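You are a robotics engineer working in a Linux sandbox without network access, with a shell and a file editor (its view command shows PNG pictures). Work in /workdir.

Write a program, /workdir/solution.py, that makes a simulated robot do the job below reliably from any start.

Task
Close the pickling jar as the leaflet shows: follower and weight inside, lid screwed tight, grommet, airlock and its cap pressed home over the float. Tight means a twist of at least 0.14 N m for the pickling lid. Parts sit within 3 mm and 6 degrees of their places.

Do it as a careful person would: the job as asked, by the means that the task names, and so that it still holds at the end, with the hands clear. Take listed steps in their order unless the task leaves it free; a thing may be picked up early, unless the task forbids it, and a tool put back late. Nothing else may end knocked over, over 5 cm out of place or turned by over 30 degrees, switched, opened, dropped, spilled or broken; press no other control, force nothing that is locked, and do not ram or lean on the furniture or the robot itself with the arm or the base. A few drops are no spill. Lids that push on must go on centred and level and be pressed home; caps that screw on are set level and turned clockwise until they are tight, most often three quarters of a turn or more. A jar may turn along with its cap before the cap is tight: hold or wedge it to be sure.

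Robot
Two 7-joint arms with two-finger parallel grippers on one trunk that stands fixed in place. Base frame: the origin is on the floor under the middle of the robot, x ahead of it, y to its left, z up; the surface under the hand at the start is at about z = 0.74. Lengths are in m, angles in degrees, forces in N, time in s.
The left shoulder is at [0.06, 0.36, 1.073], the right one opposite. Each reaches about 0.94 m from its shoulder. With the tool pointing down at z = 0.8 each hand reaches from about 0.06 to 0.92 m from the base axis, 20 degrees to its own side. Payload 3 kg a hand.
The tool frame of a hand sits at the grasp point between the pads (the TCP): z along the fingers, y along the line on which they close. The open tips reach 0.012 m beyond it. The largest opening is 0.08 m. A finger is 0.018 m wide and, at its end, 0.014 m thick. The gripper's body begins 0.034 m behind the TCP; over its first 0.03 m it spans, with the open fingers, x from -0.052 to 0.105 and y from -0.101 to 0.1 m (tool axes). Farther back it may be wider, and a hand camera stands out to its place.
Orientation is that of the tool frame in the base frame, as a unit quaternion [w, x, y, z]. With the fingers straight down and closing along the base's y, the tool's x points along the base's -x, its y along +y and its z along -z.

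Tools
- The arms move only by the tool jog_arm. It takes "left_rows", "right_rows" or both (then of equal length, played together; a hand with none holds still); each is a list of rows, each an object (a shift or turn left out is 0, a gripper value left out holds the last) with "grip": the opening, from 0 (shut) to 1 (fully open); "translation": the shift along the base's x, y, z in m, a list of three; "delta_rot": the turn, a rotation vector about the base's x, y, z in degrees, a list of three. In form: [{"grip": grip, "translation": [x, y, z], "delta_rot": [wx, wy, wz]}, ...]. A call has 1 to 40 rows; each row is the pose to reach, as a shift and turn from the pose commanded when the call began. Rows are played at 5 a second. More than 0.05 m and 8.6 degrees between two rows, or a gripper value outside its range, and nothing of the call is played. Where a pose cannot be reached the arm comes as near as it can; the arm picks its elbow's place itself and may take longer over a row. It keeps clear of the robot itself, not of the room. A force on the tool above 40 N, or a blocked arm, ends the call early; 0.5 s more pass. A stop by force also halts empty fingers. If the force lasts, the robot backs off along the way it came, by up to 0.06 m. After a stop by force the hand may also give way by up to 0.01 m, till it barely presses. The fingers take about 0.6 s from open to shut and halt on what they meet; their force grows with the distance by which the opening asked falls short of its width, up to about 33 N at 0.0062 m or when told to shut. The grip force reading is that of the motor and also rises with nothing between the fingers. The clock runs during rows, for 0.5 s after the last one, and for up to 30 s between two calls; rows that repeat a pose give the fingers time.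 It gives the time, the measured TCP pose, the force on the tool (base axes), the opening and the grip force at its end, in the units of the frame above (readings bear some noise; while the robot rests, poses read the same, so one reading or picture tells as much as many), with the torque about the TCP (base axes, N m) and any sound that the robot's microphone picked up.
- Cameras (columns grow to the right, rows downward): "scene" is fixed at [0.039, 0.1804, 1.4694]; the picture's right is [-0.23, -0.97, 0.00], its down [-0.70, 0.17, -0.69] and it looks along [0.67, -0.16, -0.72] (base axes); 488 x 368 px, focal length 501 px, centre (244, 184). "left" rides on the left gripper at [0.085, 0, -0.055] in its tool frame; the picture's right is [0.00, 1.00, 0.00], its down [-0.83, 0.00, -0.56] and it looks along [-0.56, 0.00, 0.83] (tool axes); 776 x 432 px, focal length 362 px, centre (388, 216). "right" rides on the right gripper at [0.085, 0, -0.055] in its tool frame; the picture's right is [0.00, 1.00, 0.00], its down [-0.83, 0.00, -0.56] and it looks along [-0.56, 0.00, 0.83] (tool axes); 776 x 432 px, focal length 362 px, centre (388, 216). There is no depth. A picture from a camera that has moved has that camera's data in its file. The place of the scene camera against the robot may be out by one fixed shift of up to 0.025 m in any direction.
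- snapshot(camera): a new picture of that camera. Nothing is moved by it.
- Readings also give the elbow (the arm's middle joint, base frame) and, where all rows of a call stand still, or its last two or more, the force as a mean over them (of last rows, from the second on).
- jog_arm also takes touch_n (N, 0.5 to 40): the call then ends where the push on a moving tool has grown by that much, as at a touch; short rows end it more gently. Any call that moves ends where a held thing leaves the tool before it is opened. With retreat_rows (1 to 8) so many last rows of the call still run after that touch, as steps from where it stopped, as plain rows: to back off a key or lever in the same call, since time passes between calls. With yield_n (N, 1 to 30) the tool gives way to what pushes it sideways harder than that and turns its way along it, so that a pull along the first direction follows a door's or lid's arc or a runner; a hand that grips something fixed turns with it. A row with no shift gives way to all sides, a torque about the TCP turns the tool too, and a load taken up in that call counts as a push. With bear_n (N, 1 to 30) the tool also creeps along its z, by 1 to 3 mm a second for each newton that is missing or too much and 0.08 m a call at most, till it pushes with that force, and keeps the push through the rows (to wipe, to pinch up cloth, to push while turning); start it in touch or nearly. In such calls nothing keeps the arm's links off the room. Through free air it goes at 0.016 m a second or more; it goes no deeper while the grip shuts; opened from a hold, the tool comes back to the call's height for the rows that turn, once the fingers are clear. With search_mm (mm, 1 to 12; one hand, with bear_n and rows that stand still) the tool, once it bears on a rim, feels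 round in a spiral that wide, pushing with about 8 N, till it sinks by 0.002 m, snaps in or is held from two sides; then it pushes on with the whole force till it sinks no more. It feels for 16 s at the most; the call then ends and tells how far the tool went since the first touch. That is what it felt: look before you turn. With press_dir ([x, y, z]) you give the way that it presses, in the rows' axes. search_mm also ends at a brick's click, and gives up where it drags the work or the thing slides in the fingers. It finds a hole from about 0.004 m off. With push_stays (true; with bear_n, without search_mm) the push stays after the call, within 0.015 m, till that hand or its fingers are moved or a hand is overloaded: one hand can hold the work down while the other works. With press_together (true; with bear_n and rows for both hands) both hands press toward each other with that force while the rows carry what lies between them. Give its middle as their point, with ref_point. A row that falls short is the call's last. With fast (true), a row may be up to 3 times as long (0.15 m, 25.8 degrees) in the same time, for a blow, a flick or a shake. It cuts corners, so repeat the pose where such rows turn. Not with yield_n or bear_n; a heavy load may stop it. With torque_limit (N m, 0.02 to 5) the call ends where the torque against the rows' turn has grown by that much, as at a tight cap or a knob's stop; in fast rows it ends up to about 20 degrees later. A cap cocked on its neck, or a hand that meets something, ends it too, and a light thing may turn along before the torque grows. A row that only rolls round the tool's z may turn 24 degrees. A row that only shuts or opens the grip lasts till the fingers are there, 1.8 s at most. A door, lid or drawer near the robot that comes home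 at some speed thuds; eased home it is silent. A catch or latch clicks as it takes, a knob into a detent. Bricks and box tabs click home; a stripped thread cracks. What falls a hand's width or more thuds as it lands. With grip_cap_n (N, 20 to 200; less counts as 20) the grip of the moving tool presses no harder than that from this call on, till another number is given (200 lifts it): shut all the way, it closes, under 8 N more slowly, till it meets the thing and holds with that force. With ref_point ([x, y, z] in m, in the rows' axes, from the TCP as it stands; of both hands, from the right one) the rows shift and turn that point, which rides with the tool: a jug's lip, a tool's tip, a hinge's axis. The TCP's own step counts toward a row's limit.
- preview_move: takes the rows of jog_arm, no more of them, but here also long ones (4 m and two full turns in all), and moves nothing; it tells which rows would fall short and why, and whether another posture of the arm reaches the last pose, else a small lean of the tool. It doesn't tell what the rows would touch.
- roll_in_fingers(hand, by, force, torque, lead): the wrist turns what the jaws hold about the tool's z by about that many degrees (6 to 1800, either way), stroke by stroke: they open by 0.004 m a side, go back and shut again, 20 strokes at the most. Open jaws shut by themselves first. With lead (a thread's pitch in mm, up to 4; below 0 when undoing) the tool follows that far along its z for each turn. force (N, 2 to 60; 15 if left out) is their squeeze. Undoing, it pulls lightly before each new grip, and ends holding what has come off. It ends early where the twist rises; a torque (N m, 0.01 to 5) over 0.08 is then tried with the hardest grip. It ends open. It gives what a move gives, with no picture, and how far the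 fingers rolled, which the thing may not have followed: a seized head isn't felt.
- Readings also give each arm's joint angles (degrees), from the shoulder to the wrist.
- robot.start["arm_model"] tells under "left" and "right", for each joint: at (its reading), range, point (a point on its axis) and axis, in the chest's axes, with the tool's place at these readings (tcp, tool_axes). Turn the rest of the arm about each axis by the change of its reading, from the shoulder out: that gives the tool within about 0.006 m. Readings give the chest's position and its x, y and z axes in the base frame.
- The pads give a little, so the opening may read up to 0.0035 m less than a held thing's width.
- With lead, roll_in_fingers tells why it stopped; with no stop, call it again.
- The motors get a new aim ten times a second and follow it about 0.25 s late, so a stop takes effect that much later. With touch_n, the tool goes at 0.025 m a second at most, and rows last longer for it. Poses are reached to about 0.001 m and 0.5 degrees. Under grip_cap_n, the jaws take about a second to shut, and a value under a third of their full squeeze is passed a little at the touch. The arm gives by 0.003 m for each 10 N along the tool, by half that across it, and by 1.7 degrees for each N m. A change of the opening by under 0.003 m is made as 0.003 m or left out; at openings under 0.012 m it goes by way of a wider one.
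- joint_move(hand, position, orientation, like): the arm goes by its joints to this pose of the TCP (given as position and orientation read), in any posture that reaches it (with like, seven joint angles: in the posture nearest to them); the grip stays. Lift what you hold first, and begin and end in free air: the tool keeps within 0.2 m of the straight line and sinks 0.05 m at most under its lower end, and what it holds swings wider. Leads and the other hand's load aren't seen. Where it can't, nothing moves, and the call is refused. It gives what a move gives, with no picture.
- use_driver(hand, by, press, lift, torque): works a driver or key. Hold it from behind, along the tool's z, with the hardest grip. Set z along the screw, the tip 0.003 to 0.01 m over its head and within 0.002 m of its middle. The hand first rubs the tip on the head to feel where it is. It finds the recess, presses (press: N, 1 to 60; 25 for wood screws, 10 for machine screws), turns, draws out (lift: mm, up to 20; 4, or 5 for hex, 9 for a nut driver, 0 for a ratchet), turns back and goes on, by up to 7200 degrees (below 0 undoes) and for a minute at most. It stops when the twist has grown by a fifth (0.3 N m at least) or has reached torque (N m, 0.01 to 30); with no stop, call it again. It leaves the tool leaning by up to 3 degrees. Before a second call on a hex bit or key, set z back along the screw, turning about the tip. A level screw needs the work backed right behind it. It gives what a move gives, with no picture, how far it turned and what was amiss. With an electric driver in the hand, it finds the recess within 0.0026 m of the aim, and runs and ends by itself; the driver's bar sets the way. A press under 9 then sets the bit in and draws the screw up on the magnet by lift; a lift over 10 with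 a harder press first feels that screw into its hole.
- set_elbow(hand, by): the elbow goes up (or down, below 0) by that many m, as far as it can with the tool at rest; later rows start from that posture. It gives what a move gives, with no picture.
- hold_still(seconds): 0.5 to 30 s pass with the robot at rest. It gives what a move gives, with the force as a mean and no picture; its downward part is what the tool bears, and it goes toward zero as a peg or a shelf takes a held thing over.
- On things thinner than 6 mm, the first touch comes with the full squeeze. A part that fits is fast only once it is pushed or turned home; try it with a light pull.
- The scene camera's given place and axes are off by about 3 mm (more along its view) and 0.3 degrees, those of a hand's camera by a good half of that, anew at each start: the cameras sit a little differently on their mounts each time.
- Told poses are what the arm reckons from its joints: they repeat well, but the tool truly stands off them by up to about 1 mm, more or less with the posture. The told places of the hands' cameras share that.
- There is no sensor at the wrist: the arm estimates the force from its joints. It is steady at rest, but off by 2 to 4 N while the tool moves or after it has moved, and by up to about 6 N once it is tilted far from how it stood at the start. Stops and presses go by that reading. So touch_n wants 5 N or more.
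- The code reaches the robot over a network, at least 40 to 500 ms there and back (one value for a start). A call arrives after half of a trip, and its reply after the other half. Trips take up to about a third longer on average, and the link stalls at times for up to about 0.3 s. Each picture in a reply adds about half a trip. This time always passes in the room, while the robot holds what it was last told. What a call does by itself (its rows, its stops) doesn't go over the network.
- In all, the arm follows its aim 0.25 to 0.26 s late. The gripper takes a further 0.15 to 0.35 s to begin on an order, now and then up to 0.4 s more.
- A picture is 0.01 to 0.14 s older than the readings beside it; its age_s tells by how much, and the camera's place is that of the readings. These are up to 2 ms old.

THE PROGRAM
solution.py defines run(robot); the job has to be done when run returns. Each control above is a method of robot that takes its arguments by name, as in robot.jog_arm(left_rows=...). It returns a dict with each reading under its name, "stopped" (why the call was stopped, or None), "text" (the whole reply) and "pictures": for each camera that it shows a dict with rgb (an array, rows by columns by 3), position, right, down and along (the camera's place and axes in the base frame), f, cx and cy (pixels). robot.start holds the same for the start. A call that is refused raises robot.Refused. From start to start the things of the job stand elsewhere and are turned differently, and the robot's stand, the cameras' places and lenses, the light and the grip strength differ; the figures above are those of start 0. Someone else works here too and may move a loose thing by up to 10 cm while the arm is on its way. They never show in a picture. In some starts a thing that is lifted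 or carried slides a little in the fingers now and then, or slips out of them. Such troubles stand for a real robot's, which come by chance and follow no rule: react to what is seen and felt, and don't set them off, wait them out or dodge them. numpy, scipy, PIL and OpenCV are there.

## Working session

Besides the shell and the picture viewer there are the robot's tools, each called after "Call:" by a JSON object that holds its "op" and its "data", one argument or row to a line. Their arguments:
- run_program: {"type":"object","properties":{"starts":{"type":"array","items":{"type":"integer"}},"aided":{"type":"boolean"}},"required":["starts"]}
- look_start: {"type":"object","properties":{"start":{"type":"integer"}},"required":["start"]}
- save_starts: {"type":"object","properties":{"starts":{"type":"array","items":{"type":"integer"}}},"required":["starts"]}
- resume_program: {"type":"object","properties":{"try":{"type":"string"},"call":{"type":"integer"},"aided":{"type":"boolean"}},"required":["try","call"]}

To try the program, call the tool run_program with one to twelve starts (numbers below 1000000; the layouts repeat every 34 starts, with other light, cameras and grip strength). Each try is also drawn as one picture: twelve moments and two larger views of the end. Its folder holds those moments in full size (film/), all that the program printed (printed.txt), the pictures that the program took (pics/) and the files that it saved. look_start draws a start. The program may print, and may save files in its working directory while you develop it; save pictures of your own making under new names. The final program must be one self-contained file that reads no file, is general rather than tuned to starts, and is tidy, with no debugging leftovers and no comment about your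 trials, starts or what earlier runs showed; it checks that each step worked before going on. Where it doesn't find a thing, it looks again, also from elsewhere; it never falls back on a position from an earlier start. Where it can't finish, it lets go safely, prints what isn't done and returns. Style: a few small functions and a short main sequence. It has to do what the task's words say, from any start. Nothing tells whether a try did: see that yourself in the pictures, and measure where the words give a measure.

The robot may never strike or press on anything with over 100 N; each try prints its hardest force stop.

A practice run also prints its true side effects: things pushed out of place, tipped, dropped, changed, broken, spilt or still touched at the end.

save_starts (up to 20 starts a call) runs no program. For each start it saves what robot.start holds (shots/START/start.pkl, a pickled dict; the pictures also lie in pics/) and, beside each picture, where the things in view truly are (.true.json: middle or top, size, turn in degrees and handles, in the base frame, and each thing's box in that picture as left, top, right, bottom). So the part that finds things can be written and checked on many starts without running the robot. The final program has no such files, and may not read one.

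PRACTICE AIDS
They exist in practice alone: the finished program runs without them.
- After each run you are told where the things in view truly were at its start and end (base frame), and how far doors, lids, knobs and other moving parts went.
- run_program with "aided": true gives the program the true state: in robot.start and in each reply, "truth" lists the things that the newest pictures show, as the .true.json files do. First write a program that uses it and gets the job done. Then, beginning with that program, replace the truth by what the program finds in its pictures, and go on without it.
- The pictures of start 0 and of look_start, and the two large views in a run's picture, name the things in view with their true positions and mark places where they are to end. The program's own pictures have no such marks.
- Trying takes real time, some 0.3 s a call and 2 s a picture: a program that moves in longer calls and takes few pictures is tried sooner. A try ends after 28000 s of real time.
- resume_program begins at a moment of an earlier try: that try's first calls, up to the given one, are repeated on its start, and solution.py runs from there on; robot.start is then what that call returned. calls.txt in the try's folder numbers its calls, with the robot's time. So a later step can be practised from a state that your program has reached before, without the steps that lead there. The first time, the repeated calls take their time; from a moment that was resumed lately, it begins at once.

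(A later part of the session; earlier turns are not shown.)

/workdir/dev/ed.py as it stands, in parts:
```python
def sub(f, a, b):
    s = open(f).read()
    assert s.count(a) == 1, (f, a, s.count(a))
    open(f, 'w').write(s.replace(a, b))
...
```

```bash
cd /workdir && cat src/3_moving.py src/4_bench.py
```

```text
# ---------------------------------------------------------------- moving

def attitude(yaw, tilt=0.0):
    """The tool pointing down, its camera looking along yaw; tilt raises the camera's side."""
    return Rot.from_euler('yz', [180 + tilt, yaw], degrees=True)


def box(x, y, z, step=0.012):
    sides = [np.linspace(low, high, int((high - low) / step) + 2) for low, high in (x, y, z)]
    return np.stack(np.meshgrid(*sides), -1).reshape(-1, 3)


@cache
def fingers(opening):
    """Points on the fingers in tool axes: tip and shank of each."""
    half = opening / 2
    tip = box((-0.01, 0.01), (half, half + 0.015), (-0.006, 0.013))
    shank = np.vstack([tip[tip[:, 2] < 0], box((-0.012, 0.012), (half + 0.005, half + 0.034), (-0.034, -0.028))])
    return [piece * [1, side, 1] for side in (1, -1) for piece in (tip, shank)]


PAD, TIP = 0.0035, 0.0125  # the pads' middle and the finger tips, beyond the TCP
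HAND = np.vstack([box((-0.023, 0.023), (-0.104, 0.104), (-0.045, -0.034)),
                  box((-0.034, 0.034), (-0.104, 0.104), (-0.125, -0.07), 0.02),
                  box((-0.054, -0.03), (-0.015, 0.015), (-0.082, -0.044), 0.02),
                  box((0.074, 0.112), (-0.015, 0.015), (-0.084, -0.047), 0.02)])
UPPER_ARM, FOREARM, STRETCH = 0.327, 0.393, 0.717

# A thing in the fingers: its foot in tool axes, the tool's tilt that sets it upright, and where it came from.
Hold = namedtuple('Hold', 'name offset tilt origin')


class Arm:
    """One arm: its readings, its moves and its camera."""

    def __init__(self, robot, side):
        start, model = robot.start, robot.start['arm_model'][side]
        self.robot, self.side = robot, side
        self.shoulder = np.array(start['chest position']) + np.array(model['point'][1]) @ start['chest axes']
        self.pan, self.sense = np.sign([model['axis'][joint][2] for joint in (0, 6)])
        self.rolls = np.sort(self.sense * np.array(model['range'][6])) + [20, -20]
        self.sideways = 90 * np.sign(self.rolls.sum())
        self.correction, self.calibrated, self.hold, self.snaps = np.zeros(3), False, None, 0
        self.read(start)

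    def bearing(self, point):
        return np.degrees(np.arctan2(point[1] - self.shoulder[1], point[0] - self.shoulder[0]))

    def read(self, reply):
        self.pos, self.twist = np.array(reply[self.side + '_position']), reply[self.side + '_wrist_torque'][2]
        self.width = reply[self.side + '_width']
        self.turn = Rot.from_quat(np.roll(reply[self.side + '_orientation'], -1))
        x, y, _ = self.turn.as_matrix().T
        wound = self.bearing(self.pos) + self.sense * reply[self.side + '_joint angles'][6]
        self.yaw = wound + (np.degrees(np.arctan2(-y[0], y[1])) - wound + 180) % 360 - 180
        self.tilt = np.degrees(np.arcsin(x[2]))

    def ask(self, control, **arguments):
        """Call the robot. Keeps count of the push fits that are heard to snap home or to pop apart."""
        try:
            reply = getattr(self.robot, control)(**arguments)
        except self.robot.Refused as refusal:
            raise Trouble(refusal) from refusal
        if control != 'snapshot':
            self.read(reply)
        heard = reply.get('heard') or ''
        self.snaps += heard.count('snap') - heard.count('pop')
        if self.hold and 'left the tool' in (reply.get('stopped') or ''):
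            name, self.hold = self.hold.name, None
            raise Trouble(f'the {name} slipped out of the fingers')
        return reply

    def jog(self, rows, **options):
        """Play rows. Returns why they were stopped, if they were."""
        return self.ask('jog_arm', **{self.side + '_rows': rows}, **options)['stopped']

    def move(self, pos, yaw=None, tilt=None, opening=None, step=0.03, dwell=0, **options):
        """Go straight to a pose. Returns why the move was stopped, if it was."""
        begin = np.array([self.yaw, self.tilt])
        turn = np.array([0 if yaw is None else yaw - self.yaw, 0 if tilt is None else tilt - self.tilt])
        shift = np.array(pos) - self.pos
        count = int(max(np.linalg.norm(shift) / step, np.linalg.norm(turn) / 7.5)) + 1
        if count + dwell > 40:
            return (self.move(self.pos + shift / 2, *(begin + turn / 2), opening, step, **options)
                    or self.move(pos, *(begin + turn), opening, step, dwell, **options))
        grip = {} if opening is None else {'grip': min(opening / 0.08, 1.0)}
        rows = [{'translation': list(t * shift), **grip,
                 'delta_rot': list((attitude(*(begin + t * turn)) * self.turn.inv()).as_rotvec(degrees=True))}
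                for t in np.arange(1, count + 1) / count]
        return self.jog(rows + rows[-1:] * dwell, **options)

    def go(self, *pose, **options):
        """A move that must not meet anything."""
        if self.move(*pose, **options):
            raise Trouble(f'the {self.side} hand met something on its way')

    def rise(self, height, **options):
        if self.pos[2] < height - 0.005:
            self.go([*self.pos[:2], height], **options)

    def travel(self, pos, yaw, tilt=0.0, opening=None):
        """Go up, across and warily down to a pose. A short way above the jar's height needs no climb."""
        short = apart(pos, self.pos) < 0.06 and min(pos[2], self.pos[2]) > TABLE + size('jar')[1]
        height = max(pos[2], self.pos[2] if short else TRAVEL)
        self.rise(height)
        self.go([*pos[:2], height], yaw, tilt, opening)
        if pos[2] < height - 0.002:
            self.go(pos, yaw, tilt, step=0.02, touch_n=15)

    def lower(self, pos, yaw, tilt, approach=0.012):
        """Come down in shrinking steps, each of which takes out the error of the last. True if it got there."""
        for height in (approach, 0.5 * approach, 0.2 * approach, 0):
            if self.move(pos + UP * height, yaw, tilt, step=0.005, touch_n=7):
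                return False
        return np.linalg.norm(self.pos - pos) < 0.004

    def swing(self, pos, yaw, tilt=0.0):
        """Go high over the table by the joints, which also raises an elbow that has crept aside."""
        self.rise(TRAVEL + 0.06)
        bearing, orientation = self.bearing(pos), np.roll(attitude(yaw, tilt).as_quat(), 1)
        try:
            stopped = self.ask('joint_move', hand=self.side, position=list(pos), orientation=list(orientation),
                               like=[self.pan * bearing, 0, 0, 110, 0, 70, self.sense * (yaw - bearing)])['stopped']
        except Trouble:
            stopped = self.move(pos, yaw, tilt)
        if stopped:
            raise Trouble(f'the {self.side} hand met something on its way')

    def face(self, point, yaw):
        """Swing toward a point, staying well within reach."""
        way = (point - self.shoulder) * [1, 1, 0]
        self.swing(self.shoulder + way * min(1, 0.55 / np.linalg.norm(way)) + 0.02 * UP, yaw)

    def park(self):
        home = self.shoulder + [0.19, 0.06 * np.sign(self.shoulder[1]), 0.23]
        if np.linalg.norm(self.pos - home) > 0.02:
            self.swing(home, 0)

    def grip(self, opening, force=200):
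        self.jog([{'grip': min(opening / 0.08, 1.0)}] * 2, grip_cap_n=force)

    def let_go(self):
        self.hold = None
        self.grip(self.width + 0.014)
        self.rise(self.pos[2] + 0.035, step=0.008)

    def placing(self, foot, yaw):
        """The pose in which the held thing stands upright at this foot."""
        return foot - attitude(yaw, self.hold.tilt).apply(self.hold.offset), yaw, self.hold.tilt

    def look(self):
        self.ask('hold_still', seconds=0.5)
        picture = self.ask('snapshot', camera=self.side)['pictures'][self.side]
        hidden = [self.pos + self.turn.apply(piece) for piece in fingers(self.width)]
        return View(picture, self.turn.apply(self.correction), hidden)

    def joints(self, pos, along):
        """The wrist and the raised elbow for a tool that points along this way."""
        hub, elbow = pos - 0.207 * along, self.shoulder
        for _ in range(2):
            wrist = hub + 0.088 * unit(elbow - hub - along * ((elbow - hub) @ along))
            way, span = unit(self.shoulder - wrist), np.linalg.norm(self.shoulder - wrist)
            ahead = min((FOREARM ** 2 - UPPER_ARM ** 2 + span ** 2) / (2 * span), FOREARM)
            elbow = wrist + ahead * way + unit(UP - way * way[2]) * np.sqrt(FOREARM ** 2 - ahead ** 2)
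        return wrist, elbow

    def slack(self, pos, along=-UP):
        """How much farther the arm could stretch, at this pose and on the way down to it."""
        wrists = [self.joints(np.array([*pos[:2], z]), along)[0] for z in (pos[2], TRAVEL)]
        return STRETCH - np.linalg.norm(wrists - self.shoulder, axis=1).max()

    def balls(self, pos, along):
        """Middles and radii of balls that fill the wrist and the forearm, which bulge on the inner side."""
        wrist, elbow = self.joints(pos, along)
        back = unit(elbow - wrist)
        inner = unit(np.cross(back, along)) * np.sign(self.shoulder[1])
        middles = [pos - 0.15 * along, pos - 0.207 * along, wrist + 0.04 * inner, wrist + 0.08 * inner,
                   wrist + 0.06 * back + 0.085 * inner, wrist + 0.12 * back + 0.085 * inner]
        return np.vstack([middles, np.linspace(wrist, elbow, 9)]), np.r_[0.05, 0.05, 0.06, 0.06, 0.045, 0.045, [0.065] * 9]


# ---------------------------------------------------------------- knowing where things are, and planning

ROOM = 0.005  # the room that a hand should have on all sides
TILTS = (0, 12, 20, 25, 30, 38, -12, -20)
STATIONS = ([((0.40, 0.02, 1.2), -15, 10), ((0.42, 0.04, 1.2), -90, 22), ((0.64, 0.02, 1.17), -90, 22),
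             ((0.62, 0.15, 1.17), -140, 15)],
            [((0.45, -0.1, 1.15), -110, 30), ((0.7, 0.15, 1.12), -60, 15), ((0.45, 0.2, 1.15), -30, 20)])
VIVID_FIRST = ('float', 'cap', 'grommet', 'lid', 'weight', 'jar', 'airlock', 'follower')

Grasp = namedtuple('Grasp', 'gap arm yaw tilt')


def opening_for(name):
    return PARTS[name].grip[0] / 1000 + 0.016


def grasp_point(name, foot, yaw, tilt):
    """The TCP for holding an upright thing; a tilted pad is raised by what its corner dips."""
    dip = 0.009 * (np.cos(np.radians(tilt)) + abs(np.sin(np.radians(tilt))) - 1)
    return foot + UP * (PARTS[name].grip[1] / 1000 + dip) - attitude(yaw, tilt).apply(UP * PAD)


class Bench:
    """The table as last seen: the feet of the jar and of the loose parts, the leaflet, and what is on the jar."""

    def __init__(self, robot):
        self.arms = [Arm(robot, 'left'), Arm(robot, 'right')]
        self.arm, self.stack, self.feet = self.arms[0], ['jar'], {}
        self.leaflet = self.block = self.inland = None

    def use(self, arm):
        """Give the table to this arm."""
        for other in self.arms:
            if other is not arm:
                other.park()
        self.arm = arm
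        return arm

    def seat(self, name):
        return self.feet['jar'] + UP * PARTS[name].seat / 1000

    def snaps(self):
        return sum(arm.snaps for arm in self.arms)

    def survey(self):
        """Look over the whole table, from more places if something is missing."""
        held = {arm.hold.name: arm.hold.origin for arm in self.arms if arm.hold}
        wanted = [name for name in VIVID_FIRST if name not in self.stack[1:] and name not in held]
        arm, views, before = self.use(self.arms[0]), [], self.feet
        arm.rise(TRAVEL)
        if not arm.hold:
            arm.grip(0.08)
        for stations in STATIONS:
            for station in stations:
                arm.swing(*station)
                views.append(arm.look())
            self.inland, self.leaflet, self.feet = find_table(views), find_leaflet(views) or self.leaflet, dict(held)
            if all([self.locate(name, views) for name in wanted]) and self.leaflet:
                break
        if 'airlock' in self.feet and 'airlock' not in held:
            self.block = resting('block', self.feet['airlock'])
        if 'jar' not in self.feet:
            self.feet = before
            raise Trouble('the jar is not to be seen')

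    def locate(self, name, views, near=None):
        """Find a thing anywhere, or close to a foot, and note its place. The jar may bear its next part already."""
        foot = resting(name, spot(name, views, self.vacant())) if near is None else near
        search = 35 if near is None and name == 'jar' else 12
        loads = [ORDER[1:len(self.stack) + more] for more in (0, 1)] if name == 'jar' else [()]
        seen = clearest(match(name, views, foot, (search, search, 0, 0), load=load) for load in loads)
        found = seen.clarity > 0.36 and (name == 'jar' or seen.colour > 0.2)
        if found:
            self.feet[name] = seen.foot
        return found

    def vacant(self):
        """The grid cells on which nothing is known to stand."""
        taken = [apart(GRID, foot) < size(name)[0] + 0.005 for name, foot in self.feet.items()]
        return ~np.any([*taken, self.leaflet_gap(np.dstack([GRID, np.full(GRID.shape[:2], TABLE)])) < 0.005], 0)

    def leaflet_gap(self, points):
        if not self.leaflet:
            return np.ones(points.shape[:-1])
        edge, facing = self.leaflet
        offset, height, lean = points[..., :2] - edge, points[..., 2] - TABLE, np.radians(LEAFLET_LEAN)
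        return np.max([offset @ facing * np.cos(lean) + height * np.sin(lean), height - LEAFLET_HEIGHT,
                       abs(offset @ [-facing[1], facing[0]]) - LEAFLET_WIDTH / 2], 0)

    def columns(self, name):
        """All but the named thing as upright cylinders: foot, radius, height."""
        things = [(foot, *size(other)) for other, foot in self.feet.items() if other not in (name, *self.stack)]
        if name != 'jar':
            things += [(self.feet['jar'], 0.042, 0.1), (self.feet['jar'], 0.028, 0.14)]
            things += [(self.seat(other), *size(other)) for other in self.stack[1:]]
        return things + ([] if self.block is None else [(self.block, BLOCK_RADIUS, BLOCK_HEIGHT)])

    def room(self, name, foot):
        """The room round a thing's own body at this foot."""
        gaps = [apart(foot, base) - radius for base, radius, _ in self.columns(name)]
        return min(self.leaflet_gap(foot), *gaps) - size(name)[0]

    def gap(self, name, foot, arm, yaw, tilt):
        """The least room round the hand and arm as they hold the thing there; below 0 if that can't be."""
        pos, turn = grasp_point(name, foot, yaw, tilt), attitude(yaw, tilt)
        slack = arm.slack(pos, turn.apply(UP))
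        if slack < 0:
            return slack
        hand = pos + turn.apply(np.vstack([HAND, *fingers(opening_for(name))]))
        balls, radii = arm.balls(pos, turn.apply(UP))
        points, gaps = np.vstack([hand, balls]), []
        for base, radius, height in self.columns(name):
            out, over = apart(points, base) - radius, points[:, 2] - base[2] - height
            gaps.append(np.where((out > 0) & (over > 0), np.hypot(out, over), np.maximum(out, over)))
        gaps = np.min([*gaps, self.leaflet_gap(points)], 0) - np.r_[np.zeros(len(hand)), radii]
        return min(slack, gaps.min(), hand[:len(HAND), 2].min() - TABLE)

    def grasps(self, name, foot, arms, tilts=(0,)):
        for tilt, arm in product(tilts, arms):
            for yaw in arm.bearing(foot) + np.arange(*arm.rolls, 9):
                yield Grasp(self.gap(name, foot, arm, yaw, tilt), arm, yaw, tilt)

    def best_grasp(self, name, arms, tilts=(0,)):
        """The roomiest grasp; of like ones that with the arm in use, and with the least roll and tilt."""
        def merit(grasp):
            roll = grasp.yaw - grasp.arm.bearing(self.feet[name])
            return (min(grasp.gap, 0.015) + 0.02 * min(grasp.gap, 0.04) + 0.003 * (grasp.arm is self.arm)
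                    - 1e-5 * abs(roll) - 1e-4 * abs(grasp.tilt))
        return max(self.grasps(name, self.feet[name], arms, tilts), key=merit)

    def reaching(self, room):
        """The arms that can work over the jar with the tool upright and with this much reach to spare."""
        return [arm for arm in self.arms if arm.slack(self.seat('lid')) > room]

    def builders(self):
        """The arms to work over the jar with, that in use first."""
        arms = self.reaching(ROOM) or self.reaching(0)
        if not arms:
            raise Trouble('the jar is out of reach')
        return sorted(arms, key=lambda arm: arm is not self.arm)

    def imagine(self, **changes):
        other = copy.copy(self)
        vars(other).update(changes)
        return other

    def hindrance(self, name, room=ROOM):
        """At a thing's turn: 0 if it can be used where it stands, 1 if it has to be moved first, else 2."""
        then = self.imagine(stack=ORDER[:max(ORDER.index(name), 1)])

        def fits(arms, tilts):
            return any(grasp.gap > room for grasp in then.grasps(name, self.feet[name], arms, tilts))

        if self.reaching(room) if name == 'jar' else fits(self.reaching(ROOM), (0,)):
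            return 0
        return 1 if name != 'airlock' and fits(self.arms, TILTS) else 2

    def places(self, name, origin):
        """The free places for a thing, from its origin outward."""
        if name == 'airlock':
            return [resting(name, self.block)]
        cells = np.vstack([origin[:2], GRID[::5, ::5][self.inland[::5, ::5] > size(name)[0] + 0.03]])
        cells = cells[np.argsort(apart(cells, origin))][:150 if name == 'jar' else None]
        return (resting(name, xy) for xy in cells if self.room(name, resting(name, xy)) > 2 * ROOM)

    def landing(self, name, foot, arm, yaw, tilt):
        """The yaw nearest to this one at which the arm can leave the thing at this foot, or None."""
        options = [grasp.yaw for grasp in self.grasps(name, foot, [arm], [tilt]) if grasp.gap > ROOM]
        end = min(options, key=lambda option: abs(option - yaw), default=None)
        if name == 'jar' and options:  # it is carried just over the table
            path = zip(np.linspace(self.feet[name], foot, 8)[1:], np.linspace(yaw, end, 8)[1:])
            if any(min(self.room(name, at), self.gap(name, at, arm, turn, tilt)) < ROOM for at, turn in path):
                return None
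        return end

    def plan_shift(self, target, room):
        """A move that eases the target and hinders nothing else: the thing, its grasp, its new foot and yaw."""
        level = self.hindrance(target)
        if not level:
            return None
        levels = {name: self.hindrance(name) for name in self.feet}
        for name in sorted(self.feet, key=lambda name: apart(self.feet[name], self.feet[target]) + (name == 'jar')):
            if not self.worth_moving(name, target, level, room):
                continue
            grasp = self.best_grasp(name, self.arms, TILTS)
            for foot in self.places(name, self.feet[name]) if grasp.gap > ROOM else ():
                moved = self.imagine(feet={**self.feet, name: foot})
                if moved.hindrance(target, room) < level:
                    yaw = self.landing(name, foot, *grasp[1:])
                    if yaw is not None and all(moved.hindrance(other) <= levels[other] for other in levels):
                        return name, grasp, foot, yaw
        return None

    def worth_moving(self, name, target, level, room):
        if name == 'jar':
            return 'grommet' not in self.stack and (target == 'jar' or level == 2)
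        without = self.imagine(feet={other: foot for other, foot in self.feet.items() if other != name})
        return name != 'airlock' and (name == target or without.hindrance(target, room) < level)
```

```bash
cd /workdir && cat src/5_job.py; cat dev/dbg.py; cat dev/ed.py; cat dev/lib.py
```

```text
# ---------------------------------------------------------------- taking and leaving

def take(bench, name, grasp):
    """Look at the thing from close by, grip it and lift it a little."""
    gap, arm, yaw, tilt = grasp
    if gap < 0:
        raise Trouble(f'no hand can get at the {name}')
    if apart(bench.use(arm).pos, bench.feet[name]) > 0.05:
        arm.face(bench.feet[name], yaw)
    arm.travel(grasp_point(name, bench.feet[name], yaw, tilt) + 0.05 * UP, yaw, tilt, opening_for(name))
    if not bench.locate(name, [arm.look()], bench.feet[name]):
        raise Trouble(f'the {name} is not where it was')
    foot, width = bench.feet[name], PARTS[name].grip[0] / 1000
    if not arm.lower(grasp_point(name, foot, yaw, tilt), yaw, tilt):
        raise Trouble(f'the fingers did not get down to the {name}')
    arm.grip(width - 0.003 if name == 'grommet' else 0, 200 if name in ('jar', 'lid') else 20)
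    if abs(arm.width - width) > 0.006:
        raise Trouble(f'the fingers missed the {name}')
    arm.hold = Hold(name, arm.turn.inv().apply(foot - arm.pos), tilt, foot)
    arm.rise(arm.pos[2] + 0.015, step=0.008)


def check_hold(arm, view):
    """Measure how the part sits in the fingers now. False if it can't be made out."""
    name, offset, tilt, _ = arm.hold
    upright = arm.turn * attitude(0, tilt).inv()
    soft = name == 'grommet'
    squeeze = min((1000 * arm.width + 0.8) / PARTS[name].grip[0], 1) if soft else 1
    seen = clearest((match(name, [view], arm.pos + arm.turn.apply(offset), (play, 1.5, 8, 9), upright, squeeze)
                     for play in ((0, 6) if soft else (6,))), margin=0.25)
    if seen.clarity > 0.5:
        lean = (upright.inv() * seen.turn).as_rotvec(degrees=True)[1]
        arm.hold = arm.hold._replace(offset=arm.turn.inv().apply(seen.foot - arm.pos), tilt=tilt - lean)
    return seen.clarity > 0.5


def feel_in(arm, place, yaw, depth):
    """Lower the held thing till it touches; if that is on the rim of its hole, feel round. True if it went in."""
    def on_rim():
        return depth > 0 and arm.pos[2] - arm.placing(place, yaw)[0][2] > RIM * depth

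    if arm.lower(*arm.placing(place + (depth + 0.003) * UP, yaw)):
        arm.move(*arm.placing(place - 0.002 * UP, yaw), step=0.002, touch_n=6)
    if on_rim():
        arm.jog([{}] * 3, bear_n=8, search_mm=3)
    return not on_rim()


def set_down(bench, arm, foot, yaw):
    name = arm.hold.name
    if name == 'jar':
        arm.move(*arm.placing(foot + 0.015 * UP, yaw), step=0.008, touch_n=15)
    else:
        arm.travel(*arm.placing(foot + 0.04 * UP, yaw))
        check_hold(arm, arm.look())
    if not feel_in(arm, foot, yaw, BLOCK_HEIGHT - BLOCK_FLOOR if name == 'airlock' else 0):
        raise Trouble('the airlock does not go back into its block')
    arm.let_go()
    bench.feet[name] = foot


def put_back(bench, arm):
    """Leave the held thing where it came from, or as near to there as can be."""
    name, _, tilt, origin = arm.hold
    for foot in bench.places(name, origin):
        yaw = bench.landing(name, foot, arm, arm.bearing(foot), tilt)
        if yaw is not None:
            return set_down(bench, bench.use(arm), foot, yaw)
    raise Trouble(f'there is no free place for the {name}')


def clear_way(bench):
    """Move things till an upright hand can use each of them when its turn comes."""
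    for _ in range(8):
        plans = (bench.plan_shift(name, room) for name in ORDER if name in bench.feet for room in (0.014, 0.008))
        plan = next(filter(None, plans), None)
        if not plan:
            break
        name, grasp, foot, yaw = plan
        take(bench, name, grasp)
        set_down(bench, grasp.arm, foot, yaw)


def recover(bench):
    """Get the hands free and look at everything anew."""
    if not bench.arm.hold:
        bench.arm.let_go()
    bench.survey()
    for arm in bench.arms:
        if arm.hold:
            put_back(bench, arm)


# ---------------------------------------------------------------- working over the jar

def view_jar(bench, arm, name, roll):
    """A picture of the jar from a little to its side, high enough for this part to pass under the hand."""
    jar = bench.feet['jar']
    yaw, above = arm.bearing(jar) + roll, bench.seat(name) + UP * (entry(name) + size(name)[1] + 0.035)
    aside = above - attitude(yaw).apply([0.025, 0, 0])
    bench.use(arm).travel(aside if arm.slack(aside) > 0 else above, yaw, opening=None if arm.hold else 0.08)
    view = arm.look()
    if not bench.locate('jar', [view], jar):
        raise Trouble('the jar is not where it was')
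    return view


def calibrate(bench, arm, name):
    """Find how the camera sits on its hand, by looking at the jar from four sides."""
    rows, values = [], []
    for roll in np.linspace(*arm.rolls, 4):
        view = view_jar(bench, arm, name, roll)
        rows.extend(np.c_[-arm.turn.as_matrix(), np.eye(3)[:, :2]])
        values.extend(match('jar', [view], bench.feet['jar'], (4, 4, 3, 0), load=bench.stack[1:]).foot - UP * TABLE)
    solution = np.linalg.lstsq(rows, values, rcond=None)[0]
    if abs(rows @ solution - values).max() > 0.003:
        raise Trouble('the views of the jar disagree')
    arm.correction, arm.calibrated = solution[:3], True
    bench.feet['jar'] = resting('jar', solution[3:])


def line_up(bench, arm, name):
    """Measure the held part and its place in one picture. Returns the place."""
    view, base = view_jar(bench, arm, name, arm.sideways), PARTS[name].base
    if not check_hold(arm, view):
        raise Trouble(f'the {name} has shifted in the fingers')
    seen = match(base, [view], bench.seat(base), (4, 4, 0, 0))
    if seen.clarity < 0.5:
        raise Trouble(f'the {base} is not to be seen')
    return seen.foot + bench.seat(name) - bench.seat(base)


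def drop_in(arm, place, yaw, depth):
    """Lower the held part till the finger tips are just over the rim round it. True if nothing was in its way."""
    pos, yaw, tilt = arm.placing(place, yaw)
    return arm.lower(np.array([*pos[:2], place[2] + depth + TIP + 0.002]), yaw, tilt, approach=0.024)


def put_on(bench, name):
    """Fetch a part, bring it into its place as far as the fingers can follow, and let it go."""
    grasp = bench.best_grasp(name, bench.builders())
    arm = grasp.arm
    take(bench, name, grasp)
    for _ in range(3):
        place = line_up(bench, arm, name)
        if (feel_in if name in FASTENING else drop_in)(arm, place, arm.yaw, entry(name)):
            del bench.feet[name]
            return arm.let_go()
        arm.rise(arm.pos[2] + 0.03, step=0.008)
    raise Trouble(f'the {name} does not go in')


def find_on_jar(bench, arm, name):
    """The foot of a part that was left on the jar, from two sides."""
    views = [view_jar(bench, arm, name, roll) for roll in (0, arm.sideways)]
    seen = match(name, views, bench.seat(name) + entry(name) / 2 * UP, (7, 7, 500 * entry(name) + 3, 0))
    if seen.clarity < 0.5 or seen.colour < 0.3:
        raise Trouble(f'the {name} is not to be seen')
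    return seen.foot


def felt_twist(arm):
    """The twist that the fingers hold: what the wrist's reading loses when they open."""
    held = arm.twist
    arm.grip(0.08)
    return held - arm.twist


def screw(bench, arm, name, foot):
    """One clockwise stroke, bearing down to hold the jar. True once the lid takes a firm twist step after step."""
    first, *yaws = arm.bearing(foot) + np.arange(arm.rolls[1], arm.rolls[0], -15)
    pos, loose = grasp_point(name, foot, first, 0), 360 * (foot[2] - bench.seat(name)[2] - 0.0007) / PITCH
    twists = []
    arm.travel(pos + 0.03 * UP, first, opening=0.08)
    if not arm.lower(pos, first, 0):
        raise Trouble('the fingers did not get down to the lid')
    for yaw in yaws:
        if arm.width > 0.07:
            arm.grip(0)
        arm.go(arm.pos, yaw, 0, dwell=3, bear_n=25)
        if first - yaw > loose:
            twists.append(felt_twist(arm))
        if sum(twists[-3:]) > 0.6:
            break
    arm.let_go()
    return sum(twists[-3:]) > 0.6


def press(bench, arm, name, foot):
    """Push on the part with the finger tips, a little harder each time. True once it has snapped home."""
    top, yaw, snaps = foot + UP * (size(name)[1] + TIP), arm.yaw, PUSH_FITS.index(name) + 1
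    arm.travel(top + 0.025 * UP, yaw, opening=0.02 if name == 'airlock' else 0)
    if arm.lower(top + 0.004 * UP, yaw, 0):
        arm.move(top - 0.012 * UP, yaw, 0, step=0.002, touch_n=6)
    way = 0.12 * unit((arm.shoulder - top) * [1, 1, 0]) - UP  # a loaded hand gives outward
    for depth in np.arange(0.005, 0.024, 0.002):
        if bench.snaps() >= snaps or arm.jog([{'translation': list(t * depth * way)} for t in (0.5, 1, 1, 0.5, 0)]):
            break
    arm.rise(arm.pos[2] + 0.035, step=0.008)
    return bench.snaps() >= snaps


FASTENING = dict(lid=screw, grommet=press, airlock=press, cap=press)


def secure(bench, name):
    """Look at a part on the jar and work on it till it is down in its seat and fast."""
    fast = name not in FASTENING
    for _ in range(7):
        arm = bench.builders()[0]
        foot = find_on_jar(bench, arm, name)
        proud = foot[2] - bench.seat(name)[2]
        if fast and proud < 0.003:
            return
        if name in FASTENING and proud < RIM * entry(name):
            fast = FASTENING[name](bench, arm, name, foot)
        else:
            bench.feet[name] = foot
            put_on(bench, name)
    raise Trouble(f'the {name} does not go home')


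# ---------------------------------------------------------------- the job

def install(bench, name):
    """Get one part into its place, starting afresh after any trouble. True if it is there."""
    for attempt in range(6):
        try:
            if attempt or not bench.feet:
                recover(bench)
            clear_way(bench)
            for arm in reversed(bench.builders()):
                if not arm.calibrated:
                    calibrate(bench, arm, name)
            if name in bench.feet:
                put_on(bench, name)
            secure(bench, name)
            bench.stack.append(name)
            return True
        except Trouble as trouble:
            print(f'Trouble with the {name}: {trouble}')
    return False


def withdraw(bench):
    """Put down what is held and take the hands away."""
    for arm in bench.arms:
        try:
            if arm.hold:
                put_back(bench, arm)
            elif arm is bench.arm:
                arm.let_go()
            arm.park()
        except Trouble as trouble:
            print(f'The {arm.side} hand is not clear: {trouble}')


def run(robot):
    bench = Bench(robot)
    done = all(install(bench, name) for name in ORDER[1:])
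    withdraw(bench)
    print('The jar is closed.' if done else 'Not done: ' + ', '.join(ORDER[len(bench.stack):]))


# ======== development wrapper ========
import pickle as _pickle, time as _time, traceback as _tb
_LOG = open('log.txt', 'w'); _T = {}; _N = [0]; _PIC = []
_NAMES = dict(jar='pickling jar', follower='pickle follower', weight='pickling weight', lid='pickling lid', grommet='rubber grommet', airlock='airlock', float='airlock float', cap='airlock cap', block='drying block')
def _p(*a): print(*a, file=_LOG, flush=True)
def _upd(o):
    for t in o.get('truth', []):
        for k, n in _NAMES.items():
            if t['name'] == n: _T[k] = t
class _Robot:
    def __init__(s, r): s._r, s.start, s.Refused = r, r.start, r.Refused; _upd(r.start)
    def __getattr__(s, f):
        def call(**k):
            o = getattr(s._r, f)(**k); _N[0] += 1; _upd(o)
            extra = [l for l in o['text'].split('\n') if not l.startswith(('clock', 'left_', 'right_', 'chest')) and 'joints allow' not in l]
            if f == 'snapshot': _p(f'#{_N[0]} snap', o.get('heard') or ''); return o
            if f == 'hold_still' and not extra: return o
            side = 'right' if 'right_rows' in k or k.get('hand') == 'right' else 'left'
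            g = lambda key: o[f'{side}_{key}']
            m = Rot.from_quat(np.roll(g('orientation'), -1)).as_matrix()
            opts = {a: b for a, b in k.items() if 'rows' not in a} if f != 'joint_move' else 'SWING'
            _p(f'#{_N[0]} {o["clock"]:.1f} {side[0]} {g("position")} yaw {np.degrees(np.arctan2(-m[0,1], m[1,1])):.1f} tilt {np.degrees(np.arcsin(m[2,0])):.1f},{np.degrees(np.arcsin(m[2,1])):.1f} F {g("force")} Tz {g("wrist_torque")[2]} w {g("width")} g {g("grasp_force")} E {np.round(g("elbow"), 2).tolist()} J {np.round(g("joint angles")).astype(int).tolist()}', opts or '', *[e[:260] for e in extra])
            return o
        return call
def _wrap(name, show=None):
    f = globals().get(name)
    if f is None: return
    def g(*a, **k):
        if not show: _p('>>', name, *[x for x in a if isinstance(x, str)], *[f'gap {x.gap*1000:.0f} {x.arm.side} yaw {x.yaw:.0f} tilt {x.tilt}' for x in a if isinstance(x, Grasp)])
        try: r = f(*a, **k)
        except Trouble as t:
            if not getattr(t, 'seen', 0): _p('!! TROUBLE', name, t); t.seen = 1
            raise
        if show: show(r, *a, **k)
        return r
    globals()[name] = g
    for k, v in FASTENING.items():
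        if v is f: FASTENING[k] = g
def _match(r, name, views, foot, spread, turn=Rot.identity(), squeeze=1, load=()):
    t = _T.get(name); tr = ''
    if t: tr = f" | truth err {np.round((r.foot + r.turn.apply(UP * size(name)[1] / 2) - t['centre']) * 1000, 1)} tilt {t['tilt']}"
    _p(f'     match {name}{"+" + load[-1] if load else ""} x{len(views)} s{spread[0]} {np.round(r.foot, 4)} d {np.round(turn.inv().apply(r.foot - foot) * 1000, 1)} lean {(turn.inv() * r.turn).as_rotvec(degrees=True)[1]:.1f} clar {r.clarity:.2f} col {r.colour:.2f}{tr}')
_wrap('match', _match)
_wrap('spot', lambda r, name, views, *a: _p(f'     spot {name} x{len(views)} {np.round(r, 3)}'))
_wrap('find_leaflet', lambda r, *a: _p('     leaflet', r))
for _f in 'install calibrate take set_down put_back line_up drop_in feel_in put_on find_on_jar screw press recover withdraw stand_up'.split(): _wrap(_f)
_wrap('felt_twist', lambda r, arm: _p(f'     twist {r:.2f} jar', _T.get('jar', {}).get('yaw'), 'lid', _T.get('lid', {}).get('yaw')))
_wrap('calibrate', lambda r, b, arm, name: _p('     correction', np.round(arm.correction * 1000, 2)))
_print = print
def print(*a, **k):
    if 'file' in k or not str(a[0]).startswith('Trouble'): _print(*a, **k)
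    if 'file' not in k: _p('PRINT', *a)
_run = run
def run(robot):
    try: _run(_Robot(robot))
    except Exception as e: _p(_tb.format_exc()); _print('CRASH', repr(e)); raise SystemExit(1) from None
    _p('END', {k: (t['centre'], t['tilt']) for k, t in _T.items()})
def sub(f, a, b):
    s = open(f).read()
    assert s.count(a) == 1, (f, a, s.count(a))
    open(f, 'w').write(s.replace(a, b))
F, S, M, B, J = ['/workdir/src/' + n for n in ('1_facts.py', '2_seeing.py', '3_moving.py', '4_bench.py', '5_job.py')]
import sys, re, json, glob, pickle, time, numpy as np, cv2
sys.path.insert(0,'/workdir/dev')
exec(''.join(open(f).read() for f in sorted(glob.glob('/workdir/src/[0-9]_*.py'))))
from truth import layout
class Fake:
    class Refused(Exception): pass
    def __init__(s, n): s.start = pickle.load(open(f'/workdir/shots/{n % 34}/start.pkl','rb'))
def load_view(f, corr=np.zeros(3), hidden=None):
    d=json.load(open(f[:-4]+'.json')); d['rgb']=cv2.imread(f)[...,::-1]
    if hidden is None:
        A=np.array([d['right'],d['down'],d['along']]).T; C=np.array([[0,1,0],[-.83,0,-.56],[-.56,0,.83]]).T
        turn=Rot.from_matrix(A@C.T); pos=np.array(d['position'])-turn.apply([.085,0,-.055])
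        hidden=[pos+turn.apply(p) for p in fingers(0.08)]
    return View(d,corr,hidden)
def parse(run):
    """Per picture: file, context, correction, pose, and the matches logged after it."""
    pics=[f for f in sorted(glob.glob(run+'/pics/*.png'),key=lambda f:int(f.split('/')[-1].split('_')[0])) if not f.split('/')[-1].startswith('000')]
    nums=lambda s: np.array(re.findall(r'-?\d+\.?\d*(?:e[-+]?\d+)?',s),float)
    out=[]; ctx=''; corr={'l':np.zeros(3),'r':np.zeros(3)}; last=None
    for l in open(run+'/log.txt'):
        if l.startswith('>>'): ctx=l[3:].strip()
        elif ' snap' in l[:12]:
            if len(out)>=len(pics): break
            out.append(dict(f=pics[len(out)],ctx=ctx,corr=corr[last['side']].copy(),matches=[],**last))
        elif l.startswith('#') and ' yaw ' in l:
            last=dict(side=l.split()[2],pos=nums(re.search(r'\[(.*?)\]',l)[1]),yaw=float(re.search(r'yaw (\S+)',l)[1]),tilt=float(re.search(r'tilt (\S+?),',l)[1]),w=float(re.search(r' w (\S+)',l)[1]))
        elif 'correction' in l: corr[last['side']]=nums(l)/1000
        elif l.strip().startswith('match') and out and 'truth' in l:
            br=re.findall(r'\[([^\]]*)\]',l); out[-1]['matches'].append((l.split()[1],nums(br[0]),nums(br[0])-nums(br[2])/1000))
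    return out
def view_of(p):
    turn=attitude(p['yaw'],p['tilt'])
    return load_view(p['f'],turn.apply(p['corr']),[p['pos']+turn.apply(x) for x in fingers(p['w'])])
```

```bash
cd /workdir && PYTHONPATH=dev python3 -c "
from ed import *
sub(S,'purple = (b - g > 0.1) & (r - g > 0) & (b - r > 0.04)','purple = r + b - 2 * g > 0.17')
" && ls runs | tail -40 && grep -c "out of reach" runs/03[789]*/log.txt | grep -v ":0"; cat dev/ctx.sh dev/sum.sh dev/mkx.sh
```

```text
032_start8
033_start0
033_start13
033_start3
033_start8
034_start0
035_start0
036_start0
037_start0
037_start1
037_start12
037_start13
037_start20
037_start22
037_start25
037_start29
037_start3
037_start33
037_start5
037_start8
038_start0
038_start13
038_start20
038_start22
038_start29
038_start33
038_start5
038_start8
039_start11
039_start14
039_start15
039_start16
039_start19
039_start2
039_start21
039_start24
039_start28
039_start4
039_start7
039_start9
runs/037_start20/log.txt:73
runs/037_start22/log.txt:1
runs/037_start29/log.txt:1
runs/038_start22/log.txt:7
runs/038_start33/log.txt:1
runs/038_start8/log.txt:5
runs/039_start28/log.txt:57
#!/bin/bash
# ctx.sh run pattern before after [nth]
n=$(grep -n -E "$2" $1/log.txt | sed -n "${5:-1}p" | cut -d: -f1); a=$((n-${3:-10})); [ $a -lt 1 ] && a=1
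sed -n "$a,$((n+${4:-0}))p" $1/log.txt | grep -v "snap $" | sed -E "s/ E \[.*J \[[^]]*\]//; s/stopped in row ([0-9]+).*changed.*/TOUCH/; s/ Tz \S+//; s/\{'touch_n': ([0-9]+)\}/t\1/; s/\{'grip_cap_n': ([0-9]+)\}/cap\1/; s/ +/ /g; s/truth err/err/; s/lean 0.0 //" | cut -c1-${W:-210}
#!/bin/bash
for r in runs/$1_*; do echo "$r: $(grep -h '^!!' $r/log.txt | cut -c12-70 | uniq -c | tr -s ' ' | tr '\n' ';')"; echo "   heard: $(grep -oE '^#[0-9]+|heard: (snap|pop|thud|click|crack)[a-z, ]{0,6}' $r/log.txt | grep -B1 heard | grep -v '^--' | tr '\n' ' ' | sed 's/heard: //g') | twists $(grep -h '  twist' $r/log.txt | awk '{printf "%s ", $2}') | searches $(grep -c search_mm $r/log.txt)"; grep -h "hardest" $r/log.txt | tail -1 | grep -oE "hardest.*"; done
#!/bin/bash
# usage: mkx.sh experiment.py  -> solution.py = src + experiment (redefines run) + logger
cd /workdir; cat src/[0-9]_*.py > solution.py
python3 - >> solution.py <<'P'
import pickle
s=pickle.load(open('/workdir/shots/3/start.pkl','rb'))
print('_MODEL =', repr(s['arm_model']))
P
cat "$1" dev/dbg.py >> solution.py; python3 -m py_compile solution.py
```

```bash
cd /workdir && for r in 037_start20 038_start22 038_start8 037_start22 037_start29 038_start33 039_start28; do echo == $r; grep -n -B2 -m2 "out of reach" runs/$r/log.txt | cut -c1-420; done
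```

```text
== 037_start20
106->> set_down
107-#70 142.2 l [0.8609, 0.0487, 1.03] yaw 158.2 tilt 37.7,0.3 F [0.7, 0.1, -1.9] Tz 0.09 w 0.0403 g 19.5 E [0.32, 0.26, 1.24] J [21, 45, 1, 71, 0, 26, -181] 
108:#71 144.8 l [0.8381, 0.0601, 1.0302] yaw -131.8 tilt 38.1,-0.3 F [0.1, 0.5, -1.7] Tz 0.04 w 0.0403 g 18.6 E [0.34, 0.2, 1.12] J [37, 69, -33, 26, -6, 78, -104]  left hand out of reach, approached as far as the arm can: row 10 (row 10: the arm is stretched; short by 0.001 m and 4.0 degrees)
109:#72 145.6 l [0.8373, 0.0599, 1.0292] yaw -131.3 tilt 37.8,-0.1 F [-0.7, 0.3, -1.0] Tz -0.08 w 0.0403 g 19.1 E [0.34, 0.2, 1.12] J [38, 69, -34, 28, -6, 77, -103] {'touch_n': 15} left hand out of reach, approached as far as the arm can: row 1 (row 1: the arm is stretched; short by 0.007 m and 7.0 degrees)
== 038_start22
458-#344 678.2 l [0.7569, 0.0067, 1.0354] yaw -26.8 tilt 0.1,-0.0 F [-2.3, -1.6, -0.3] Tz 0.01 w 0.0798 g 0.1 E [0.33, 0.22, 1.19] J [27, 54, 0, 41, 0, 85, 0] 
459-#345 679.3 l [0.7569, 0.0067, 1.0358] yaw -26.8 tilt 0.0,0.0 F [-2.2, -1.4, 0.0] Tz 0.01 w 0.0798 g 0.0 E [0.33, 0.22, 1.19] J [27, 54, 0, 41, 0, 85, 0] {'grip_cap_n': 200}
460:#346 680.5 l [0.7553, 0.0076, 1.0627] yaw -26.8 tilt 0.1,-0.0 F [-2.5, -1.8, -0.1] Tz 0.01 w 0.0798 g 0.0 E [0.34, 0.22, 1.17] J [27, 58, 0, 29, 0, 93, 0]  left hand out of reach, approached as far as the arm can: row 2 (row 2: the arm is stretched; short by 0.028 m and 0.0 degrees)
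--
671-#505 964.1 l [0.7578, 0.0076, 1.049] yaw -27.1 tilt 0.0,0.1 F [-2.8, 0.9, 1.7] Tz -0.01 w 0.08 g 0.0 E [0.33, 0.22, 1.18] J [29, 57, -7, 34, 6, 89, -2] 
672-#506 965.2 l [0.7578, 0.0077, 1.0487] yaw -27.1 tilt 0.1,0.1 F [-2.7, 0.7, 1.7] Tz -0.02 w 0.08 g 0.0 E [0.33, 0.22, 1.18] J [29, 57, -7, 34, 6, 89, -2] {'grip_cap_n': 200}
673:#507 966.1 l [0.7575, 0.0086, 1.0583] yaw -27.1 tilt 0.1,0.1 F [-2.9, 1.9, 1.8] Tz -0.08 w 0.08 g 0.0 E [0.34, 0.22, 1.16] J [29, 60, -6, 27, 5, 94, -1]  left hand out of reach, approached as far as the arm can: row 1 (row 1: the arm is stretched; short by 0.011 m and 0.0 degrees)
== 038_start8
388->> put_on grommet
389->> take grommet gap 16 right yaw 35 tilt 0
390:#296 560.1 r [0.7772, -0.0644, 1.0815] yaw 110.8 tilt -0.1,-0.5 F [-0.2, -0.4, 0.1] Tz -0.02 w 0.08 g 0.0 E [0.35, -0.24, 1.17] J [19, 59, 13, 26, -11, 95, -86]  right hand out of reach, approached as far as the arm can: row 6 (row 6: the arm is stretched; short by 0.009 m and 0.0 degrees)
--
455->> put_on airlock
456->> take airlock gap 28 right yaw 23 tilt 0
457:#348 645.0 r [0.7781, -0.0633, 1.0711] yaw 110.8 tilt -0.3,0.1 F [-1.4, -0.8, -0.5] Tz -0.02 w 0.08 g 0.1 E [0.35, -0.24, 1.16] J [19, 60, 11, 25, -10, 95, -86]  right hand out of reach, approached as far as the arm can: row 5 (row 5: the arm is stretched; short by 0.019 m and 0.0 degrees)
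== 037_start22
114-#79 167.9 l [0.8284, 0.2397, 1.0305] yaw -8.9 tilt 0.1,-0.1 F [-2.2, -1.5, 1.2] Tz 0.14 w 0.0423 g 0.0 E [0.36, 0.32, 1.21] J [8, 51, 1, 46, -1, 83, 0] 
115-#80 169.6 l [0.8282, 0.2396, 1.0295] yaw -8.9 tilt 0.1,-0.1 F [-2.3, -1.2, 1.5] Tz 0.15 w 0.08 g 0.0 E [0.36, 0.32, 1.21] J [8, 51, 1, 46, -1, 82, 0] {'grip_cap_n': 200}
116:#81 170.9 l [0.8271, 0.2396, 1.0748] yaw -8.9 tilt -0.0,-0.1 F [-2.6, -0.5, 1.1] Tz 0.03 w 0.08 g 0.1 E [0.37, 0.31, 1.17] J [9, 59, 1, 27, 0, 95, 0]  left hand out of reach, approached as far as the arm can: row 3 (row 3: the arm is stretched; short by 0.016 m and 0.0 degrees)
== 037_start29
284-#210 489.9 r [0.7397, 0.0109, 0.7903] yaw 28.7 tilt 0.6,0.0 F [-2.7, -0.5, 0.5] Tz 0.04 w 0.0746 g 0.1 E [0.36, -0.25, 1.12] J [14, 68, 26, 57, -27, 61, 10] 
285->> take jar gap 104 right yaw 21 tilt 0
286:#211 498.0 r [0.7373, 0.0104, 1.0796] yaw 28.7 tilt 0.6,0.0 F [-0.8, -2.0, 1.5] Tz 0.05 w 0.0746 g 0.1 E [0.34, -0.21, 1.17] J [22, 59, 22, 27, -19, 96, 4]  right hand out of reach, approached as far as the arm can: row 10 (row 10: the arm is stretched; short by 0.011 m and 0.0 degrees)
== 038_start33
360->> set_down
361-#281 638.6 r [0.7629, -0.109, 1.0302] yaw 127.7 tilt 11.9,0.0 F [-0.9, 1.2, -2.1] Tz 0.04 w 0.022 g 3.4 E [0.3, -0.26, 1.28] J [22, 37, 0, 72, -12, 68, -101] 
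362:#282 641.4 r [0.7685, -0.11, 1.0305] yaw 57.8 tilt 11.9,-0.2 F [1.4, 2.2, -0.1] Tz -0.01 w 0.022 g 3.3 E [0.35, -0.24, 1.15] J [24, 61, -7, 27, -1, 101, -38]  right hand out of reach, approached as far as the arm can: row 10 (row 10: the arm is stretched; short by 0.002 m and 4.0 degrees)
== 039_start28
191->> set_down
192-#128 295.2 r [0.8498, -0.0175, 1.0298] yaw -174.6 tilt 29.7,0.0 F [-0.2, 0.7, -2.4] Tz -0.09 w 0.0111 g 18.2 E [0.33, -0.24, 1.21] J [26, 50, -1, 58, -12, 44, -154] 
193:#129 297.3 r [0.8354, -0.0229, 1.0306] yaw 145.6 tilt 29.7,-0.2 F [-0.5, 0.6, -2.5] Tz 0.06 w 0.0111 g 18.0 E [0.34, -0.2, 1.12] J [33, 67, -14, 26, -14, 74, -115]  right hand out of reach, approached as far as the arm can: row 6 (row 6: the arm is stretched; short by 0.001 m and 5.0 degrees)
194:#130 298.2 r [0.8345, -0.0247, 1.0285] yaw 144.6 tilt 29.6,-0.1 F [-0.7, -0.9, -2.2] Tz 0.15 w 0.0111 g 18.7 E [0.34, -0.2, 1.13] J [35, 65, -20, 30, -8, 73, -115] {'touch_n': 15} right hand out of reach, approached as far as the arm can: row 1 (row 1: the arm is stretched; short by 0.006 m and 6.0 degrees)
```

```bash
cd /workdir && grep -n "TROUBLE" runs/039_start4/log.txt runs/039_start2/log.txt; dev/ctx.sh runs/039_start4 "TROUBLE.*jar is not" 14 3 1; echo; dev/ctx.sh runs/039_start4 "TROUBLE.*jar is not" 8 0 2;  echo; dev/ctx.sh runs/039_start2 "TROUBLE.*jar is not" 10 0 1
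```

```text
runs/039_start4/log.txt:39:!! TROUBLE take the follower is not where it was
runs/039_start4/log.txt:246:!! TROUBLE find_on_jar the jar is not where it was
runs/039_start4/log.txt:302:!! TROUBLE find_on_jar the jar is not where it was
runs/039_start4/log.txt:362:!! TROUBLE find_on_jar the jar is not where it was
runs/039_start4/log.txt:418:!! TROUBLE find_on_jar the jar is not where it was
runs/039_start2/log.txt:235:!! TROUBLE find_on_jar the jar is not where it was
#147 287.5 l [0.6229, -0.1185, 0.8962] yaw -130.5 tilt -0.1,-0.3 F [-1.2, -0.7, 0.6] w 0.0602 g 35.9 t7
#148 289.5 l [0.6223, -0.1185, 0.8873] yaw -130.5 tilt -0.2,-0.1 F [-0.6, -0.8, 0.6] w 0.0602 g 36.4 t6 TOUCH
#149 290.9 l [0.6223, -0.1185, 0.8874] yaw -130.5 tilt -0.2,-0.1 F [-0.7, -0.8, 0.6] w 0.0742 g 0.1 cap200
#150 292.5 l [0.6219, -0.1183, 0.9226] yaw -130.5 tilt -0.1,0.3 F [-0.7, -0.7, -0.3] w 0.0742 g 0.0 
>> find_on_jar lid
#151 293.3 l [0.6221, -0.1185, 0.9373] yaw -130.5 tilt -0.2,-0.2 F [-0.2, -1.4, -0.6] w 0.0742 g 0.0 
#152 296.6 l [0.6419, -0.1352, 0.9371] yaw -40.2 tilt -0.0,-0.1 F [-1.2, -2.3, 0.3] w 0.0801 g 0.0 
 match jar+weight x1 s12 [ 0.6229 -0.1178 0.74 ] d [0.4 0.5 0. ] clar 0.24 col 0.22 | err [-0.1 0.2 0. ] tilt 0
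 match jar+lid x1 s12 [ 0.6229 -0.1195 0.74 ] d [ 0.4 -1.2 0. ] clar 0.38 col 0.20 | err [-0.1 -1.5 0. ] tilt 0
#155 301.3 l [0.6067, -0.1376, 0.9378] yaw -130.3 tilt 0.4,0.4 F [-0.2, -1.4, -0.8] w 0.0801 g 0.0 
 match jar+weight x1 s12 [ 0.6231 -0.117 0.74 ] d [0.2 2.5 0. ] clar 0.23 col 0.24 | err [0.1 1. 0. ] tilt 0
 match jar+lid x1 s12 [ 0.6202 -0.1202 0.74 ] d [-2.7 -0.7 0. ] clar 0.35 col 0.22 | err [-2.8 -2.2 0. ] tilt 0
!! TROUBLE find_on_jar the jar is not where it was
PRINT Trouble with the lid: the jar is not where it was
>> recover
#158 304.1 l [0.6065, -0.1377, 0.9375] yaw -129.9 tilt 0.4,0.3 F [-0.2, -1.4, -0.8] w 0.0801 g 0.1 cap200

 spot airlock x7 [ 0.504 -0.08 ]
 match airlock x7 s12 [ 0.5058 -0.0772 0.744 ] d [1.8 2.8 0. ] clar 0.96 col 0.67 | err [-0.2 1.8 0. ] tilt 0
>> find_on_jar lid
#184 350.8 l [0.6439, -0.1342, 1.0297] yaw -40.2 tilt 0.0,0.1 F [-1.1, -2.4, -0.1] w 0.0801 g 0.0 
#185 355.2 l [0.6444, -0.1347, 0.9365] yaw -40.2 tilt 0.0,0.1 F [-0.9, -0.6, 0.8] w 0.0801 g 0.1 t15
 match jar+weight x1 s12 [ 0.6223 -0.1196 0.74 ] d [-2.8 -1.2 0. ] clar 0.21 col 0.21 | err [-0.7 -1.6 0. ] tilt 0
 match jar+lid x1 s12 [ 0.6224 -0.1198 0.74 ] d [-2.8 -1.4 0. ] clar 0.35 col 0.19 | err [-0.6 -1.8 0. ] tilt 0
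!! TROUBLE find_on_jar the jar is not where it was

>> find_on_jar lid
#155 333.4 l [0.5661, 0.0519, 0.9372] yaw -121.4 tilt 0.5,-0.2 F [0.2, 0.0, -1.2] w 0.0747 g 0.0 
#156 336.8 l [0.5893, 0.0391, 0.9367] yaw -31.2 tilt -0.2,-0.2 F [0.4, -0.2, -0.8] w 0.0797 g 0.0 
 match jar+weight x1 s12 [0.5657 0.0525 0.74 ] d [-1.3 0.4 0. ] clar 0.24 col 0.21 | err [-0.3 0.5 0. ] tilt 0
 match jar+lid x1 s12 [0.5653 0.0524 0.74 ] d [-1.7 0.3 0. ] clar 0.37 col 0.20 | err [-0.7 0.4 0. ] tilt 0
#159 342.2 l [0.5522, 0.0312, 0.9378] yaw -121.3 tilt -0.1,0.1 F [0.8, 1.1, 0.3] w 0.0797 g 0.0 
 match jar+weight x1 s12 [0.5659 0.0526 0.74 ] d [0.6 0.2 0. ] clar 0.21 col 0.24 | err [-0.1 0.6 0. ] tilt 0
 match jar+lid x1 s12 [0.5659 0.0525 0.74 ] d [0.6 0.1 0. ] clar 0.35 col 0.22 | err [-0.1 0.5 0. ] tilt 0
!! TROUBLE find_on_jar the jar is not where it was
```

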